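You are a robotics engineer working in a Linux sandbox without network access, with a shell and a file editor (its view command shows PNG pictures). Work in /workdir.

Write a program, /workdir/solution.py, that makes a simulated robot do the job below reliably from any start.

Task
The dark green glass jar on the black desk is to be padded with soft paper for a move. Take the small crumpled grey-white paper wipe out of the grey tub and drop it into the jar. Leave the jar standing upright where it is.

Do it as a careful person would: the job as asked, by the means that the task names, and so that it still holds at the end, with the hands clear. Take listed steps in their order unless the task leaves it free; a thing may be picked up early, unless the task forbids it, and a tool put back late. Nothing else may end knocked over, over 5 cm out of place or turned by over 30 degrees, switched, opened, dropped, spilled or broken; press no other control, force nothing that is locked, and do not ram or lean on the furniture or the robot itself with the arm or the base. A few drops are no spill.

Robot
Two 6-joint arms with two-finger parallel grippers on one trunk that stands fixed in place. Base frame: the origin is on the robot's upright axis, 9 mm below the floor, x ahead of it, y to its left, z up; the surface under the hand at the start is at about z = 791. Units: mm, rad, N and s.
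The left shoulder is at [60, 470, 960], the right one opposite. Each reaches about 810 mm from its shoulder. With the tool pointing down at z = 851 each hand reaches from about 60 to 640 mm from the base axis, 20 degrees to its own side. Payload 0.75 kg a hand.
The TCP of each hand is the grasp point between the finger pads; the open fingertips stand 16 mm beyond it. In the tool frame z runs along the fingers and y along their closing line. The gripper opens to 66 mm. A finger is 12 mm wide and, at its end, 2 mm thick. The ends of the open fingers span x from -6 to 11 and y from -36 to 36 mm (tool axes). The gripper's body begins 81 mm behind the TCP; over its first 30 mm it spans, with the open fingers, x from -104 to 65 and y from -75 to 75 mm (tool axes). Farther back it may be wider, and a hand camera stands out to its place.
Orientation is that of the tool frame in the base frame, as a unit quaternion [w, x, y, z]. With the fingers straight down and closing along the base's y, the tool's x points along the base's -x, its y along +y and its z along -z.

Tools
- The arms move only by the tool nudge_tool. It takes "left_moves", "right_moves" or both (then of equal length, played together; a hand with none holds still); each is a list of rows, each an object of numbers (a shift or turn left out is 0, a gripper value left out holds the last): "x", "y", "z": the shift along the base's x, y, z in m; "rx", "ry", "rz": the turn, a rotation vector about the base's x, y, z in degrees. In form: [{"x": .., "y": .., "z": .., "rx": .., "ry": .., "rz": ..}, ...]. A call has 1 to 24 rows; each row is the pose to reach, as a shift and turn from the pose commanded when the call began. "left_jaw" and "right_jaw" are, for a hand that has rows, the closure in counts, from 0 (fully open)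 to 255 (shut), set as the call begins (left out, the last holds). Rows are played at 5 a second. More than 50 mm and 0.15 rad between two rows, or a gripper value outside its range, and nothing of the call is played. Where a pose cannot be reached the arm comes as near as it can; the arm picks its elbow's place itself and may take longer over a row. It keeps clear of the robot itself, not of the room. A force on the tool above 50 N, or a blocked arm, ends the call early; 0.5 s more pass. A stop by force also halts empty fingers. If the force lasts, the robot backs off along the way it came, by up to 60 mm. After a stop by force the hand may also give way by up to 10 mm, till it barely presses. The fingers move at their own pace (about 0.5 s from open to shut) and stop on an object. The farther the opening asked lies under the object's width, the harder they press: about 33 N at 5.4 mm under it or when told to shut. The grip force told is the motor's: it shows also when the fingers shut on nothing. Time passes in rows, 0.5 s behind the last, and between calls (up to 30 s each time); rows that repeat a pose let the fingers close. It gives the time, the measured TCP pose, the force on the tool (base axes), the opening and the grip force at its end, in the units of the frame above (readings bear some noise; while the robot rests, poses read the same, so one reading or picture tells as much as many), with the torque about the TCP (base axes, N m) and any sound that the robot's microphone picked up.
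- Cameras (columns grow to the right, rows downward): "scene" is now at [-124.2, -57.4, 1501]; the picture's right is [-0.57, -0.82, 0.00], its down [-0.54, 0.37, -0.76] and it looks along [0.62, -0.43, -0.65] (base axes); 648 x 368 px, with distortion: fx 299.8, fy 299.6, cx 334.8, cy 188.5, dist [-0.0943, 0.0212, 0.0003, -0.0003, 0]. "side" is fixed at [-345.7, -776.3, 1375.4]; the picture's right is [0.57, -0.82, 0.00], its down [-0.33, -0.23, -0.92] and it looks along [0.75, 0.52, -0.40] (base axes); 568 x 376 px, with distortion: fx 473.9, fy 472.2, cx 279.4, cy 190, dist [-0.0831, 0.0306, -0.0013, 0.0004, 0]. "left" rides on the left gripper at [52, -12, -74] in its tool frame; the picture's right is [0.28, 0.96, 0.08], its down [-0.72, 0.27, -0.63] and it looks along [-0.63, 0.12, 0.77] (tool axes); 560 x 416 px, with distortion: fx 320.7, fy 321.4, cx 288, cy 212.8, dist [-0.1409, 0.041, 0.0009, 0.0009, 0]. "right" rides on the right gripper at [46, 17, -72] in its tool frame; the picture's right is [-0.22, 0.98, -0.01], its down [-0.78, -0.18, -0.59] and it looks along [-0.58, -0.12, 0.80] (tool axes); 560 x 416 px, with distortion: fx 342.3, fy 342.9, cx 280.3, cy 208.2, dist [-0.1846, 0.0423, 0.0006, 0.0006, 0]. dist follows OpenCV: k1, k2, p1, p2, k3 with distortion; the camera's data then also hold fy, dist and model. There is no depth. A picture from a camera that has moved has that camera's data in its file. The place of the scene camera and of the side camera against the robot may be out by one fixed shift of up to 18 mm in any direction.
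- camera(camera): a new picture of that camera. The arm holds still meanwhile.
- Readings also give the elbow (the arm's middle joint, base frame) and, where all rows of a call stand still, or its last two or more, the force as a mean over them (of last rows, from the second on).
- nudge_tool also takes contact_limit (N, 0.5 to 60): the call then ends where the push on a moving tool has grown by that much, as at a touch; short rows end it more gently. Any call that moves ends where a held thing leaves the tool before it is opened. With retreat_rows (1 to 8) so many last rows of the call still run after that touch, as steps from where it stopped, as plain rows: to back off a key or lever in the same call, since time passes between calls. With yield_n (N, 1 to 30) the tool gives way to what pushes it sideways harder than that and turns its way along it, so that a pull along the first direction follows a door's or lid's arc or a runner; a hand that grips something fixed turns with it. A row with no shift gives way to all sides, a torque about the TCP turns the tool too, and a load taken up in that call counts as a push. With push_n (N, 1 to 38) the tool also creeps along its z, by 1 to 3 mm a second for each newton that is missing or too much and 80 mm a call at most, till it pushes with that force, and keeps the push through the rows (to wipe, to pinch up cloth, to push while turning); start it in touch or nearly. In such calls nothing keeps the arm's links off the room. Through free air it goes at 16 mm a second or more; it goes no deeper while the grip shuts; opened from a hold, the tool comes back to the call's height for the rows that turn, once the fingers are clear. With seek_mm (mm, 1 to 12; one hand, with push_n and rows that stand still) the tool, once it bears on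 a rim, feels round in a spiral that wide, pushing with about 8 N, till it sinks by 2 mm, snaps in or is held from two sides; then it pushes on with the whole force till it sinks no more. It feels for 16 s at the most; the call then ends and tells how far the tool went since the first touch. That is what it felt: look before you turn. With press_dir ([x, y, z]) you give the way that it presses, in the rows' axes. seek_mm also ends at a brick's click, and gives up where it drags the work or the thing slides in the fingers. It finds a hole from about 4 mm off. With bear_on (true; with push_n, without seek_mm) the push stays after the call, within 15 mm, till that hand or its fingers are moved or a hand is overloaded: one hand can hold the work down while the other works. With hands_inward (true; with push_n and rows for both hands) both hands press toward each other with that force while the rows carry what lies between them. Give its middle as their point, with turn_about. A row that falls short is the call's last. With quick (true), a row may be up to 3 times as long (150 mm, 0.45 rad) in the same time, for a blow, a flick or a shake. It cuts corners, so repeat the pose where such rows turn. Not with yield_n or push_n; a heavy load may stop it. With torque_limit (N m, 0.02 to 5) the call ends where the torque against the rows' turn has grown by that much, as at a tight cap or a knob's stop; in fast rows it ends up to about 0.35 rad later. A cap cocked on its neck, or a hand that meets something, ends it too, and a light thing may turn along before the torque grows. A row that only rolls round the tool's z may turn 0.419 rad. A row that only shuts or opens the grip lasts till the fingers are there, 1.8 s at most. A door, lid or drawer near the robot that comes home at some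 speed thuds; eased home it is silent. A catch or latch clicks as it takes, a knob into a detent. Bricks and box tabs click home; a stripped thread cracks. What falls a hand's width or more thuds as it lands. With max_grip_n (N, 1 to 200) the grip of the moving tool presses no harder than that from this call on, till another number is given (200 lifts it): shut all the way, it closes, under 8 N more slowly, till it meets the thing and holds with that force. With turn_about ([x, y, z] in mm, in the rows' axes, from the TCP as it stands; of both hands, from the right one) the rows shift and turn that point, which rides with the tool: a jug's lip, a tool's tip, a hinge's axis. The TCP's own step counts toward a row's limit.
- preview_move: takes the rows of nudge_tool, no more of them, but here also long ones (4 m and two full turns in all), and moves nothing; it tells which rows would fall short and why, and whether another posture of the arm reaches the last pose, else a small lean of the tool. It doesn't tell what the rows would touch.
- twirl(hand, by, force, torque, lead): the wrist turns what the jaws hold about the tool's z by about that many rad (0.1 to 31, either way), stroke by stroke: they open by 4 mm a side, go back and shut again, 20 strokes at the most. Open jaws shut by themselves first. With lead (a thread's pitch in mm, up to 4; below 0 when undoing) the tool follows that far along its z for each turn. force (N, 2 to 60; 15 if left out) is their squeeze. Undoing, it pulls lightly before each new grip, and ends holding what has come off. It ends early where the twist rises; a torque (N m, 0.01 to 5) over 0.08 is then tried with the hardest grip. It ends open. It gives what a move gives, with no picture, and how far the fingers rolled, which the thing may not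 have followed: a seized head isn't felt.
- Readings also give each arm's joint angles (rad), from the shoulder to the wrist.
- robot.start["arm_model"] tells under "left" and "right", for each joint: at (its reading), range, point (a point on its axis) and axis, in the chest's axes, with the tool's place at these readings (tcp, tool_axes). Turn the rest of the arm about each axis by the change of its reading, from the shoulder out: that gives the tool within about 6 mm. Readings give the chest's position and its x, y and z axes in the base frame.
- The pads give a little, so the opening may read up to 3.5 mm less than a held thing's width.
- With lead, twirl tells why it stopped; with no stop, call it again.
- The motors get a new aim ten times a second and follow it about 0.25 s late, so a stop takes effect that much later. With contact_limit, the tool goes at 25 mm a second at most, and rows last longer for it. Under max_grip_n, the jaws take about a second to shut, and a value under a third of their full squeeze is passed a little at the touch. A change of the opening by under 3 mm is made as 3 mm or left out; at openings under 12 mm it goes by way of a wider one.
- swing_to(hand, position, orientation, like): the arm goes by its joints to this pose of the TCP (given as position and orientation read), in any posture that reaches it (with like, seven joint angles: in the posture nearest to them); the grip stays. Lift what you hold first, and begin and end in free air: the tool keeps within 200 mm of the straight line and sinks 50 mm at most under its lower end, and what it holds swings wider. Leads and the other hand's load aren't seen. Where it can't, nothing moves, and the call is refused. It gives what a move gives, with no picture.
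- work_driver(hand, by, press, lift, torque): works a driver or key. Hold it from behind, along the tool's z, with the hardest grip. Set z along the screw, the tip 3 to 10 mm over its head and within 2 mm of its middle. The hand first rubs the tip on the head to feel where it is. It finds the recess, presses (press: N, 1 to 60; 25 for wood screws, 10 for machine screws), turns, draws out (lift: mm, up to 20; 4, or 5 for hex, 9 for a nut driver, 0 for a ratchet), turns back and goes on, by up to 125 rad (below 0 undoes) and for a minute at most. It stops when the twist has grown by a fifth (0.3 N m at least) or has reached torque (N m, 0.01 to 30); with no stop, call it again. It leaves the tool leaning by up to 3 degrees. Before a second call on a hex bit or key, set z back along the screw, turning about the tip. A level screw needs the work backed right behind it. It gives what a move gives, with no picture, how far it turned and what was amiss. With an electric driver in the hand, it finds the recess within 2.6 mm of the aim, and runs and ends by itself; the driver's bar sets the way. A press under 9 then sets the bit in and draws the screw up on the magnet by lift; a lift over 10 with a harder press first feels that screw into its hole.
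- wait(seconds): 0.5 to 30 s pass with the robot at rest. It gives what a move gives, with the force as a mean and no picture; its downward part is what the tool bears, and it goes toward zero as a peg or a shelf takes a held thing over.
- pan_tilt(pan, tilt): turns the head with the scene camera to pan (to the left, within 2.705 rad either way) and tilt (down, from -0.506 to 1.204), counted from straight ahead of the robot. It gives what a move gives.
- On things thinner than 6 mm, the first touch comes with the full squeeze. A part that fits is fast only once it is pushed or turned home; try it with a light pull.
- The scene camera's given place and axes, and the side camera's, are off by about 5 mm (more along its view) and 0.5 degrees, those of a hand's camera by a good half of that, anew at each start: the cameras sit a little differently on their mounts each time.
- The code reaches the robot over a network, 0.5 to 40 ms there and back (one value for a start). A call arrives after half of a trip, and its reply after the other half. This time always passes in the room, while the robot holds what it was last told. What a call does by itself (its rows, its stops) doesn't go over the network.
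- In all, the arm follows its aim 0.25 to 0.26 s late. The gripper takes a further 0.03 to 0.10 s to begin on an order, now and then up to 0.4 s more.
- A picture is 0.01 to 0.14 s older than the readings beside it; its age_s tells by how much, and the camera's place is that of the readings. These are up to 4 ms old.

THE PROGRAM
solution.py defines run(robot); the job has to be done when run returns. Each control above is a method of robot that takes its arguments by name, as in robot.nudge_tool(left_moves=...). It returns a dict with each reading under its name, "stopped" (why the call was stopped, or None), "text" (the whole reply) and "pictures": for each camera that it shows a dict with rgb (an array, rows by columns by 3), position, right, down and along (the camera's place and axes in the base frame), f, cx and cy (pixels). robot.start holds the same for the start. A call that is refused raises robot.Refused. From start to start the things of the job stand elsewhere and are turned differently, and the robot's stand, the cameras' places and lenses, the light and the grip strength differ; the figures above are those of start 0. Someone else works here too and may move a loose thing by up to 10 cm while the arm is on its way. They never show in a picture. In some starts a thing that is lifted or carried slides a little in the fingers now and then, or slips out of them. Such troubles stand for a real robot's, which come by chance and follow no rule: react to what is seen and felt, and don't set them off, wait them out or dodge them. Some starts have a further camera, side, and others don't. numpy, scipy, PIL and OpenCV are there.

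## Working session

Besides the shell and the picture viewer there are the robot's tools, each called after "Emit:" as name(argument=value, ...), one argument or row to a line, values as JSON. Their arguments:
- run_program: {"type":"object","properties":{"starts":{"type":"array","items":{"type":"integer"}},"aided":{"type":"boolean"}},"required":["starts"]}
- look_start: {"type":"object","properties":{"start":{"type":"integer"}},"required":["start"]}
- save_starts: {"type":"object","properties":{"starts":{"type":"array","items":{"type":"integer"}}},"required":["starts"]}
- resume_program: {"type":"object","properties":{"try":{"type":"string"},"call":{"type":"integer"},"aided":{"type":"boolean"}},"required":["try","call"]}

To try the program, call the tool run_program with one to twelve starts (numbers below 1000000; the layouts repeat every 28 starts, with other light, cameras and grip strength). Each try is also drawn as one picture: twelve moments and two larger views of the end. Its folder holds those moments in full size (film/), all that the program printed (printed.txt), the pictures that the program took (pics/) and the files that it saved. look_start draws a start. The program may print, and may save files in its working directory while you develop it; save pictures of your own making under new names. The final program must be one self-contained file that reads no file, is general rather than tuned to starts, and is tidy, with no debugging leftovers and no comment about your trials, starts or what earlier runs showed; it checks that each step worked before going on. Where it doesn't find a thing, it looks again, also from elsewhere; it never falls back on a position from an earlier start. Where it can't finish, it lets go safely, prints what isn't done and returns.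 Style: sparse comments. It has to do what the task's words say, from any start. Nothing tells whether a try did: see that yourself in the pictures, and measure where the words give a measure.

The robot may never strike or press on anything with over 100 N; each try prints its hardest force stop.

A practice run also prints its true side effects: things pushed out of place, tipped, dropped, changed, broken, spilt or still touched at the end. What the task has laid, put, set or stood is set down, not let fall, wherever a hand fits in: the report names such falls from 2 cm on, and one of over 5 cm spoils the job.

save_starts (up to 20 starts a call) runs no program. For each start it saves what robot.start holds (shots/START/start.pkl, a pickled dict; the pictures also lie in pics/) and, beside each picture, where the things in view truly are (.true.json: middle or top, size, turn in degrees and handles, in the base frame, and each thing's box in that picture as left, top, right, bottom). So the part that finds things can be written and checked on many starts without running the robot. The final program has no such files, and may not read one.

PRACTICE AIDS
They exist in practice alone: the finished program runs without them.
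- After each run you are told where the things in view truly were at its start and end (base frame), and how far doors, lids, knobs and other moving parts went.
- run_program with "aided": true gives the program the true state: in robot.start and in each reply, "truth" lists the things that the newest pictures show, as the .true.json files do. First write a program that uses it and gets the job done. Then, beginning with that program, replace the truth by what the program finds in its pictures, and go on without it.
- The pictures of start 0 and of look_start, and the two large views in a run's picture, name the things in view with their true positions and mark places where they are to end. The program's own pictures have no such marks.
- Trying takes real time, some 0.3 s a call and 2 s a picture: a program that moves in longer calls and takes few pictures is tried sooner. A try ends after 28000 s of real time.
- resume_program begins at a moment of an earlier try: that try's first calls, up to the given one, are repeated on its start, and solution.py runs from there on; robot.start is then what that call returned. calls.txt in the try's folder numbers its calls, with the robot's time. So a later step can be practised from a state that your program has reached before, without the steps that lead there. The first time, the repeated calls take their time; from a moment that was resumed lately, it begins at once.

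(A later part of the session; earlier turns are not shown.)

```bash
cd /workdir && cat src/vision.py; cat build.py; cat opt_slip.py
```

```text
# ---------------------------------------------------------------- pictures

class View:
    def __init__(self, picture):
        self.rgb = np.asarray(picture["rgb"], np.float32)
        self.origin = np.array(picture["position"], float)
        self.axes = np.array([picture["right"], picture["down"], picture["along"]], float)
        self.focal = np.array([picture["f"], picture.get("fy", picture["f"])])
        self.centre = np.array([picture["cx"], picture["cy"]])
        self.dist = np.array(picture.get("dist", np.zeros(5)), float)
        self.shape = self.rgb.shape[:2]
        self.hidden = np.zeros(self.shape, bool)

    def rays(self, pixels):
        bent = flat = (np.asarray(pixels, float) - self.centre) / self.focal
        for _ in range(6):
            flat = bent / self.bend(flat)
        return unit(np.concatenate([flat, np.ones_like(flat[..., :1])], -1) @ self.axes)

    def bend(self, flat):
        square = np.minimum(np.sum(flat ** 2, -1, keepdims=True), 2.5)
        return 1 + self.dist[0] * square + self.dist[1] * square ** 2

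    def project(self, points):
        local = (points - self.origin) @ self.axes.T
        flat = local[..., :2] / np.maximum(local[..., 2:], 1.0)
        return self.centre + self.focal * flat * self.bend(flat)

    def onto(self, pixels, z):
        rays = self.rays(pixels)
        return self.origin + rays * (z - self.origin[2]) / np.minimum(rays[..., 2:], -1e-3)

    def pixels(self):
        return np.moveaxis(np.indices(self.shape)[::-1], 0, -1)

    def pixels_per_mm(self, points):
        return self.focal[0] / np.maximum((points - self.origin) @ self.axes[2], 30.0)

    def sample(self, image, points):
        """The image's values where the points show; NaN where they are out of sight."""
        where = np.moveaxis(self.project(points), -1, 0)[::-1]
        return ndimage.map_coordinates(np.where(self.hidden, np.nan, image), where, order=1, cval=np.nan)

    def shows(self, pixels):
        covered = ndimage.map_coordinates(self.hidden.astype(float), pixels.T[::-1], order=0, cval=1)
        return covered.mean() < 0.02

    def hide(self, points):
        corners = np.clip(self.project(points), -5000, 5000).astype(np.int32)
        self.hidden = cv2.fillConvexPoly(self.hidden.astype(np.uint8), cv2.convexHull(corners), 1) > 0

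    def shade(self):
        return np.log(self.rgb.mean(-1) + 12)

    def tints(self):
        """Red and blue against green, as log ratios, with the colour cast taken out."""
        logs = np.log(blur(self.rgb, 1.0) + 6)
        ratios = logs[..., ::2] - logs[..., 1:2]
        return np.moveaxis(ratios - np.median(ratios[logs[..., 1] < 5], axis=0), -1, 0)


def take_picture(robot, camera):
    return View(robot.camera(camera=camera)["pictures"][camera])


def blur(image, sigma):
    return cv2.GaussianBlur(image.astype(np.float32), (0, 0), sigma)


def ramp(value, zero, one):
    return np.clip((value - zero) / (one - zero), 0, 1)


def disc(radius):
    span = np.arange(-int(radius), int(radius) + 1)
    return (np.hypot(span, span[:, None]) <= radius).astype(np.uint8)


def peak(image):
    return np.array(np.unravel_index(np.argmax(image), image.shape)[::-1])


def jar_likeness(view):
    red, blue = view.tints()
    return ramp(blue, -0.12, -0.34) * ramp(red, 0.03, -0.04)


def greenness(view):
    red, blue = view.tints()
    return -(0.6 * red + 0.4 * blue) * ramp(blue - red, 0.3, 0.15)


def glass_likeness(view):
    red, blue = view.tints()
    return ramp(red, -0.3, -0.7) * ramp(blue, 0.55, 0.35)


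# ---------------------------------------------------------------- finding things

def find_screen_middle(view):
    """The pixel where the monitor's blue tracks are densest."""
    red, blue = view.tints()
    brightest, darkest = cv2.dilate(view.rgb[..., 2], disc(3)), cv2.erode(view.rgb[..., 0], disc(6))
    lit = brightest > 0.75 * np.percentile(view.rgb[..., 2], 99.5)
    tracks = lit & (blue - red > 0.2) & (darkest < 0.6 * brightest)
    density = blur(tracks & (view.rays(view.pixels())[..., 2] > -0.72), 0.08 * view.focal[0])
    return peak(density) if density.max() > 0.15 else None


def find_screen_edge(view):
    """The pixels of the lit screen's lower left and lower right corner."""
    middle = find_screen_middle(view)
    if middle is None:
        return None
    blue = blur(view.rgb[..., 2], 0.8)
    near = np.linalg.norm(view.pixels() - middle, axis=-1) < 0.12 * view.focal[0]
    parts, _ = ndimage.label(ndimage.binary_opening(blue > 0.58 * np.percentile(blue[near], 90)))
    screen = parts == np.argmax(np.bincount(parts[near & (parts > 0)]))
    hull = cv2.convexHull(view.pixels()[screen].astype(np.float32))
    corners = cv2.approxPolyN(hull, 4).reshape(-1, 2)
    lower = corners[np.argsort(view.rays(corners)[:, 2])[:2]]
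    return lower[np.argsort(lower[:, 0])]


def find_upright(view, likeness, feet, radius, height):
    """The foot, among those given, of the upright cylinder that best covers the likeness."""
    away = unit((feet - view.origin) * [1, 1, 0])
    frames = np.stack([radius * away, radius * np.cross(UP, away), np.tile(height * UP, (len(feet), 1))], 1)
    levels = np.linspace(0, 1, 6)
    inner = np.vstack([lattice([0], [-0.65, 0, 0.65], levels), [[-0.65, 0, 0], [0.65, 0, 1]]])
    outer = np.vstack([lattice([0], [-1.35, 1.35], levels), lattice([-1.35], [-0.6, 0, 0.6], [0]),
                       lattice([1.35], [-0.6, 0, 0.6], [1])])
    inside, outside = (np.nan_to_num(view.sample(likeness, feet[:, None] + part @ frames), nan=0.3).mean(1)
                       for part in (inner, outer))
    best = np.argmax(inside - outside)
    return feet[best], inside[best] - outside[best]


def find_tub(view, places, heading):
    """The rim's corners of the tub that stands at about one of the places, and how well they fit."""
    pale = blur(np.log(view.rgb.min(-1) + 12), 0.7)
    papery = ramp(blur(pale, 4.0) - np.nanmedian(view.sample(pale, places)), 0.4, 0.65)
    signs = np.array([[-1, -1, 0], [1, -1, 0], [1, 1, 0], [-1, 1, 0]])
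    shares = np.linspace(0.08, 0.92, 8)[:, None, None, None]

    def contrast(bright, dark, full):
        step = view.sample(pale, bright) - view.sample(pale, dark)
        return np.maximum(np.nan_to_num(np.clip(step / full, -1, 1)).mean(0), 0)

    def fit(middles, turn, width):
        corners = Rotation.from_rotvec(turn * UP).apply(signs * TUB_SHAPE * width / 2)
        rise = width * TUB_SHAPE * UP
        runs = np.roll(corners, -1, 0) - corners
        out = unit(np.cross(runs, UP))
        feet = middles[:, None] + corners + shares * runs
        far = np.sum((feet[0] - view.origin) * out, -1) > 0
        away = np.where(far[..., None], out, -out)
        rim = feet + rise
        edge = np.maximum(contrast(rim - 2 * away, rim + 5 * away, 0.5), contrast(rim - out, rim + 5 * out, 0.5))
        crease = np.minimum(contrast(feet + 10 * out, feet, 0.15), contrast(feet - 20 * out, feet, 0.15))
        foot = np.where(far, crease, contrast(feet - 2 * out, feet + 6 * out, 0.5))
        floor = np.nan_to_num(view.sample(papery, middles + 30 * level(heading)))
        score = np.sqrt(edge + 0.5 * foot).mean(-1) - 0.4 * floor
        return score.max(), middles[np.argmax(score)], corners + rise

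    nearby = lattice(np.arange(-8, 9, 2), np.arange(-8, 9, 2), [0])
    fits = []
    for width in np.arange(245, 330, 7):
        _, rough, _ = fit(places, heading, width)
        fits += [fit(rough + nearby, heading + turn, width) for turn in np.linspace(-0.15, 0.15, 11)]
    score, middle, corners = max(fits, key=lambda found: found[0])
    return middle + corners, score


def shade_at_scale(view, radius):
    """The shade, resampled so that this radius is always the same number of pixels."""
    scale = 9.6 / radius
    shade = blur(view.shade(), max(0.5, 0.5 / scale))
    return cv2.resize(shade, None, fx=scale, fy=scale, interpolation=cv2.INTER_CUBIC)


def crinkle(shade):
    """From 0 to 1: how much the shade varies in all directions at once."""
    down, right = np.gradient(shade)
    a, b, c = blur(right * right, 1.3), blur(down * down, 1.3), blur(right * down, 1.3)
    gap = np.hypot(a - b, 2 * c)
    weak, strong = np.sqrt(np.maximum(a + b - gap, 0)), np.sqrt(a + b + gap)
    grain = np.percentile(weak, 30)
    return ramp(weak - 0.2 * strong, grain + 0.002, 1.5 * grain + 0.02)


def glare(view, radius):
    """Washed-out patches that are no larger than a disc of that radius."""
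    grey = blur(view.rgb.mean(-1), 1.0)
    parts, _ = ndimage.label(grey > max(0.95 * grey.max(), 200))
    return ((parts > 0) & (np.bincount(parts.ravel())[parts] < np.pi * radius ** 2)).astype(np.uint8)


def wipe_likeness(view, place):
    """High on pale, crinkled patches with calm surroundings, as large as the wipe would be at that place."""
    radius = WIPE_RADIUS * view.pixels_per_mm(place)
    shade = shade_at_scale(view, radius)
    inner, outer = disc(7.5), disc(18) - np.pad(disc(12), 6)

    def mean(image, kernel):
        return cv2.filter2D(image, -1, kernel / kernel.sum())

    busy = np.maximum(crinkle(shade), cv2.resize(glare(view, radius), shade.shape[::-1]))
    uneven = np.sqrt(np.maximum(mean(shade ** 2, outer) - mean(shade, outer) ** 2, 0))
    score = mean(busy, inner) - mean(busy, outer) - 0.2 * ramp(uneven, 0.1, 0.5)
    red, blue = (blur(tint, radius / 2) for tint in view.tints())
    return cv2.resize(score, view.shape[::-1]) * ramp(np.hypot(red, blue + 0.03), 0.3, 0.18)


def trace_wipe(view, pixel, place):
    """The pixels of the crinkled patch round that pixel, if it has the bulk of a wipe."""
    radius = WIPE_RADIUS * view.pixels_per_mm(place)
    scale, half = 28.5 / radius, 56
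    warp = np.c_[scale * np.eye(2), half - scale * np.asarray(pixel, float)]
    shade = cv2.warpAffine(blur(view.shade(), max(0.6, 0.7 / scale)), warp, (2 * half + 1,) * 2,
                           flags=cv2.INTER_CUBIC, borderMode=cv2.BORDER_REPLICATE)
    sharp = blur(np.abs(shade - blur(shade, 1.6)), 0.9)
    reach = np.hypot(*(np.indices(shade.shape) - half))
    calm, busy = np.median(sharp[reach > 34]), np.median(sharp[reach < 18])
    patch = (sharp > calm + 0.45 * (busy - calm)) | cv2.warpAffine(glare(view, radius), warp, shade.shape)
    ground = np.median(shade[reach > 34])
    if np.median(shade[reach < 18]) > ground + 0.45:  # on a dark top, leave out thin pale things such as a cable
        patch &= cv2.dilate(cv2.erode(blur(shade, 1.5), disc(8)), disc(12)) > ground + 0.15
    patch = ndimage.binary_fill_holes(cv2.morphologyEx(patch, cv2.MORPH_CLOSE, disc(2.5)) & (reach < 38))
    body = cv2.morphologyEx(patch.astype(np.uint8), cv2.MORPH_OPEN, disc(13))
    return pixel + (np.argwhere(body)[:, ::-1] - half) / scale if body[half, half] else None


def find_wipe(view, place, reach, least):
    """The pixels of the likeliest wipe within `reach` of the place."""
    places = view.onto(view.pixels(), place[2])
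    likeness = wipe_likeness(view, place) * ((np.linalg.norm(places - place, axis=-1) < reach) & ~view.hidden)
    while likeness.max() > least:
        column, row = pixel = peak(likeness)
        patch = trace_wipe(view, pixel, places[row, column])
        if patch is not None:
            return patch
        likeness[np.linalg.norm(places - places[row, column], axis=-1) < 2 * WIPE_RADIUS] = 0
    return None


@dataclass
class Sighting:
    """A ball seen from a hand: where the hand and its camera were, its direction and angular radius."""
    hand: np.ndarray
    view: View
    ray: np.ndarray
    size: float


def triangulate(sightings, expected, doubt):
    """The wipe's middle and the worst misfit. The hand's tilt is taken to be misread alike in all sightings."""
    def misfit(x):
        terms = [x[4:] / 0.05, (x[2:4] - expected[2:]) / doubt]
        for seen in sightings:
            tilt = Rotation.from_rotvec(x[4:] @ seen.view.axes)
            offset = tilt.apply(x[:3] - seen.hand) + seen.hand - seen.view.origin
            distance = np.linalg.norm(offset)
            drift = 0.5 + np.linalg.norm(seen.hand - sightings[-1].hand) / 50
            foreshortening = np.sqrt(np.linalg.norm(seen.ray * [WIPE_FLATNESS, WIPE_FLATNESS, 1]))
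            oversize = distance * seen.size / foreshortening - x[3]
            terms += [(offset - distance * seen.ray) / drift, [oversize / (0.7 * doubt[1])]]
        return np.concatenate(terms)

    fit = least_squares(misfit, np.r_[expected, 0, 0, 0], x_scale=[1] * 4 + [0.01] * 3)
    return fit.x[:3], np.abs(fit.fun).max()


def find_held_edge(views, middle, outward, across):
    """How far outward from `middle` a crinkled thing sticks out of the shut fingers, and how clearly.

    Only what stays the same in all of the hand's pictures counts; the lengths are those of the last one."""
    lengths = np.arange(-10, 56, 0.5)
    points = middle + lengths[:, None, None] * outward + np.arange(-9, 9.1, 0.5)[:, None] * across
    shades = [blur(view.shade(), 1.2) for view in views]
    details = np.array([shade - blur(shade, 3.0) for shade in shades])
    sharp = np.maximum(details.min(0), -details.max(0))
    grain = np.median(np.abs(details))
    busy = views[-1].sample(ramp(cv2.dilate(sharp, disc(2)), 3 * grain, 3 * grain + 0.03), points)
    profile = np.nansum(busy, 1) / np.maximum(np.isfinite(busy).sum(1), 8)
    drop = np.convolve(profile, np.r_[np.full(10, -0.06), np.full(24, 1 / 24)], "valid")
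    return lengths[np.argmax(drop) + 24], drop.max()


def fit_jar(view, mouth, radius, reach):
    """The jar's mouth within `reach` of the guess, how well its outline fits and how much of it shows."""
    green = blur(ramp(greenness(view), 0.04, 0.13), 0.7)

    def contrast(mouths, band):
        edge, outward = jar_outline(view, mouths, radius)
        return view.sample(green, edge - band * outward) - 1.5 * view.sample(green, edge + band * outward)

    guess, rise = mouth, 9.0
    for step in (min(reach / 10, 5.0), 2.0, 0.7):
        span = np.arange(-reach, reach + 0.1, step)
        mouths = mouth + lattice(span, span, np.linspace(-rise, rise, 7))
        score = np.nan_to_num(contrast(mouths, max(step, 1.0))).mean(1)
        mouth = mouths[np.argmax(score - 0.0002 * np.linalg.norm((mouths - guess) * [1, 1, 10], axis=1))]
        reach, rise = 2 * step, 0.7 * rise
    edges = contrast(mouth[None], 2.0)
    mouth = view.onto(view.project(mouth), (mouth[2] + guess[2]) / 2)
    return mouth, np.nansum(edges) / max(np.isfinite(edges).sum(), 20), np.isfinite(edges).mean()


def jar_outline(view, mouths, radius):
    around = ring(72)
    wall_shows = ((view.origin - mouths) @ around.T > radius)[..., None]
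    return mouths[:, None] + radius * (around - JAR_HEIGHT * wall_shows * UP), around * (1 + wall_shows)


def lies_in_jar(view, mouth, radius):
    """From 0 to 1: how surely a colourless patch of the wipe's size lies on the jar's green bottom.

    It has to be crinkled or brighter than what the glass mirrors."""
    bottom = mouth + (0.6 - JAR_HEIGHT) * radius * UP
    spots = lattice(np.linspace(-1, 1, 21), np.linspace(-1, 1, 21), [0])
    spots = bottom + 0.85 * radius * spots[np.linalg.norm(spots, axis=1) <= 1, None]
    core, rim = spots + radius * np.vstack([0.12 * ring(24), 0.3 * ring(24)]), spots + 0.8 * radius * ring(24)
    green, shade = blur(greenness(view), 1.0), blur(view.shade(), 1.0)
    busy = cv2.resize(crinkle(shade_at_scale(view, WIPE_RADIUS * view.pixels_per_mm(bottom))), view.shape[::-1])
    inside, outside = view.sample(green, core), view.sample(green, rim)
    colourless = (inside < 0.045).mean(1) * (outside > np.median(inside, axis=1, keepdims=True) + 0.045).mean(1)
    brighter = np.median(view.sample(shade, core), axis=1) - np.sort(view.sample(shade, rim))[:, 3]
    papery = np.maximum(ramp(brighter, 0.95, 1.25), ramp(view.sample(busy, core).mean(1), 0.55, 0.85))
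    return np.max(colourless * np.nan_to_num(papery))
import sys,ast,builtins,inspect
s=''.join(open(f'/workdir/src/{n}.py').read() for n in('core','vision','task'))
g={'__name__':'__main__'};exec(compile(s,'solution.py','exec'),g);t=ast.parse(s);N=list(ast.walk(t));np=g['np']
defs={n.name for n in N if isinstance(n,(ast.FunctionDef,ast.ClassDef))}
st={n.attr for n in N if isinstance(n,ast.Attribute) and isinstance(n.ctx,ast.Store)}|{n.target.id for n in N if isinstance(n,ast.AnnAssign)}
ld={n.attr for n in N if isinstance(n,ast.Attribute) and isinstance(n.ctx,ast.Load)}
lib=set().union(*map(dir,(np,np.ndarray,np.linalg,np.minimum,g['cv2'],g['ndimage'],g['Rotation'],list,dict,str)))|{'start','nudge_tool','pan_tilt','Refused','x','fun','wait'}
names={n.id for n in N if isinstance(n,ast.Name) and isinstance(n.ctx,ast.Load)}
bad=ld-defs-st-lib
import symtable
def walk(T):
    for y in T.get_symbols():
        if y.is_global() and y.get_name() not in g and not hasattr(builtins,y.get_name()):bad.add(y.get_name())
    for c in T.get_children():walk(c)
walk(symtable.symtable(s,'s','exec'))
sig={}
for n in N:
    if isinstance(n,ast.ClassDef):
        for m in n.body:
            if isinstance(m,ast.FunctionDef) and m.name=='__init__':sig.setdefault(n.name,[]).append(m.args)
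    if isinstance(n,ast.FunctionDef):sig.setdefault(n.name,[]).append(n.args)
for n in N:
    if isinstance(n,ast.Call) and not any(isinstance(a,ast.Starred) for a in n.args):
        f=getattr(n.func,'attr',getattr(n.func,'id',''));k=len(n.args)+len(n.keywords)
        if f in sig and f!='mean' and not any((m:=len([x for x in a.args if x.arg!='self']))>=k>=m-len(a.defaults) or a.vararg for a in sig[f]):bad.add((f,n.lineno))
un=(defs|st|{k for k in g if k.isupper()})-ld-names-{'run','__init__'}
if un:print('unused',un)
lg=[i+1 for i,l in enumerate(s.splitlines()) if len(l)>120]
if lg:print('long',lg)
assert not bad,bad
if len(sys.argv)>1:s+=open('/workdir/devtail.py').read().replace('@OPT@',repr(open(sys.argv[2]).read() if len(sys.argv)>2 else ''))
exec(compile(s,'solution.py','exec'),{'__name__':'__main__'});open('/workdir/solution.py','w').write(s);print('built',s.count('\n'))

old_play=Arm.play
def play(a,ps,ax):
    b=G['b'];J=tw('pen jar');f=sys._getframe(3).f_code.co_name
    if a.loaded and not G.get('slipped') and f=='go_over_jar':
        G['slipped']=1;rs=np.random.RandomState(int(b.start['pictures']['scene']['rgb'].sum())%100000);n=int(len(ps)*rs.uniform(.45,1))
        old_play(a,ps[:n],ax[:n]);a.set_gap(40);a.set_gap(HOLD_GAP);P('INJECT at',a.position,loud=1);a.check_hold();return False
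    return old_play(a,ps,ax)
Arm.play=play
ATTEMPTS=5
```

```bash
cd /workdir && python build.py dev opt_slip.py && python mock.py 016_start9 | tail -5
```

```text
built 1311
The wipe is in the jar.
```

```bash
cd /workdir && python build.py && python mock.py 016_start9 | tail -3; grep -n "truth\|open(\|pickle\|INJECT\|print(" solution.py; grep -c "" solution.py; grep -n "#" solution.py
```

```text
built 1235
The wipe is in the jar.
828:    def refresh_if_open(self, point):
1047:            refreshed = refreshed or self.overview.refresh_if_open(track.middle)
1230:                print("The wipe is in the jar.")
1235:    print(f"Not done: the wipe has not been put into the jar ({troubles[-1]}).")
1235
17:# Usual sizes in mm; the workplace's own scale is measured at each run.
27:JAR_HEIGHT = 3.53  # in radii
28:TUB_SHAPE = np.array([0.87, 1.0, 0.3])  # depth, width and height, in widths
30:# Counted inward and to the left from the screen's lower left corner.
32:FURNITURE = (  # from, to, radius, top, bottom
33:    ((20, 9), (20, -650), 15, 540, 0),  # monitor
34:    ((-102, 258), (193, 258), 30, 470, 0),  # rack beside the desk
38:HELD = np.array([3.0, 0.0, 14.0])  # the held wipe's middle in the tool frame
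47:JOINT_SLACK = np.array([0.003, 0.019, 0.009])  # friction play of waist, shoulder and elbow
66:# ---------------------------------------------------------------- geometry
147:# ---------------------------------------------------------------- arms
459:# ---------------------------------------------------------------- pictures
556:# ---------------------------------------------------------------- finding things
685:    if np.median(shade[reach < 18]) > ground + 0.45:  # on a dark top, leave out thin pale things such as a cable
791:# ---------------------------------------------------------------- the workplace
947:        self.doubt = np.array([6.0, 2.5] if squeezed else [7.0, 1.0])  # of its height and its radius
970:# ---------------------------------------------------------------- the job
1126:            # So near the jar it may have fallen in, or it may still hang loosely in the fingers.
```

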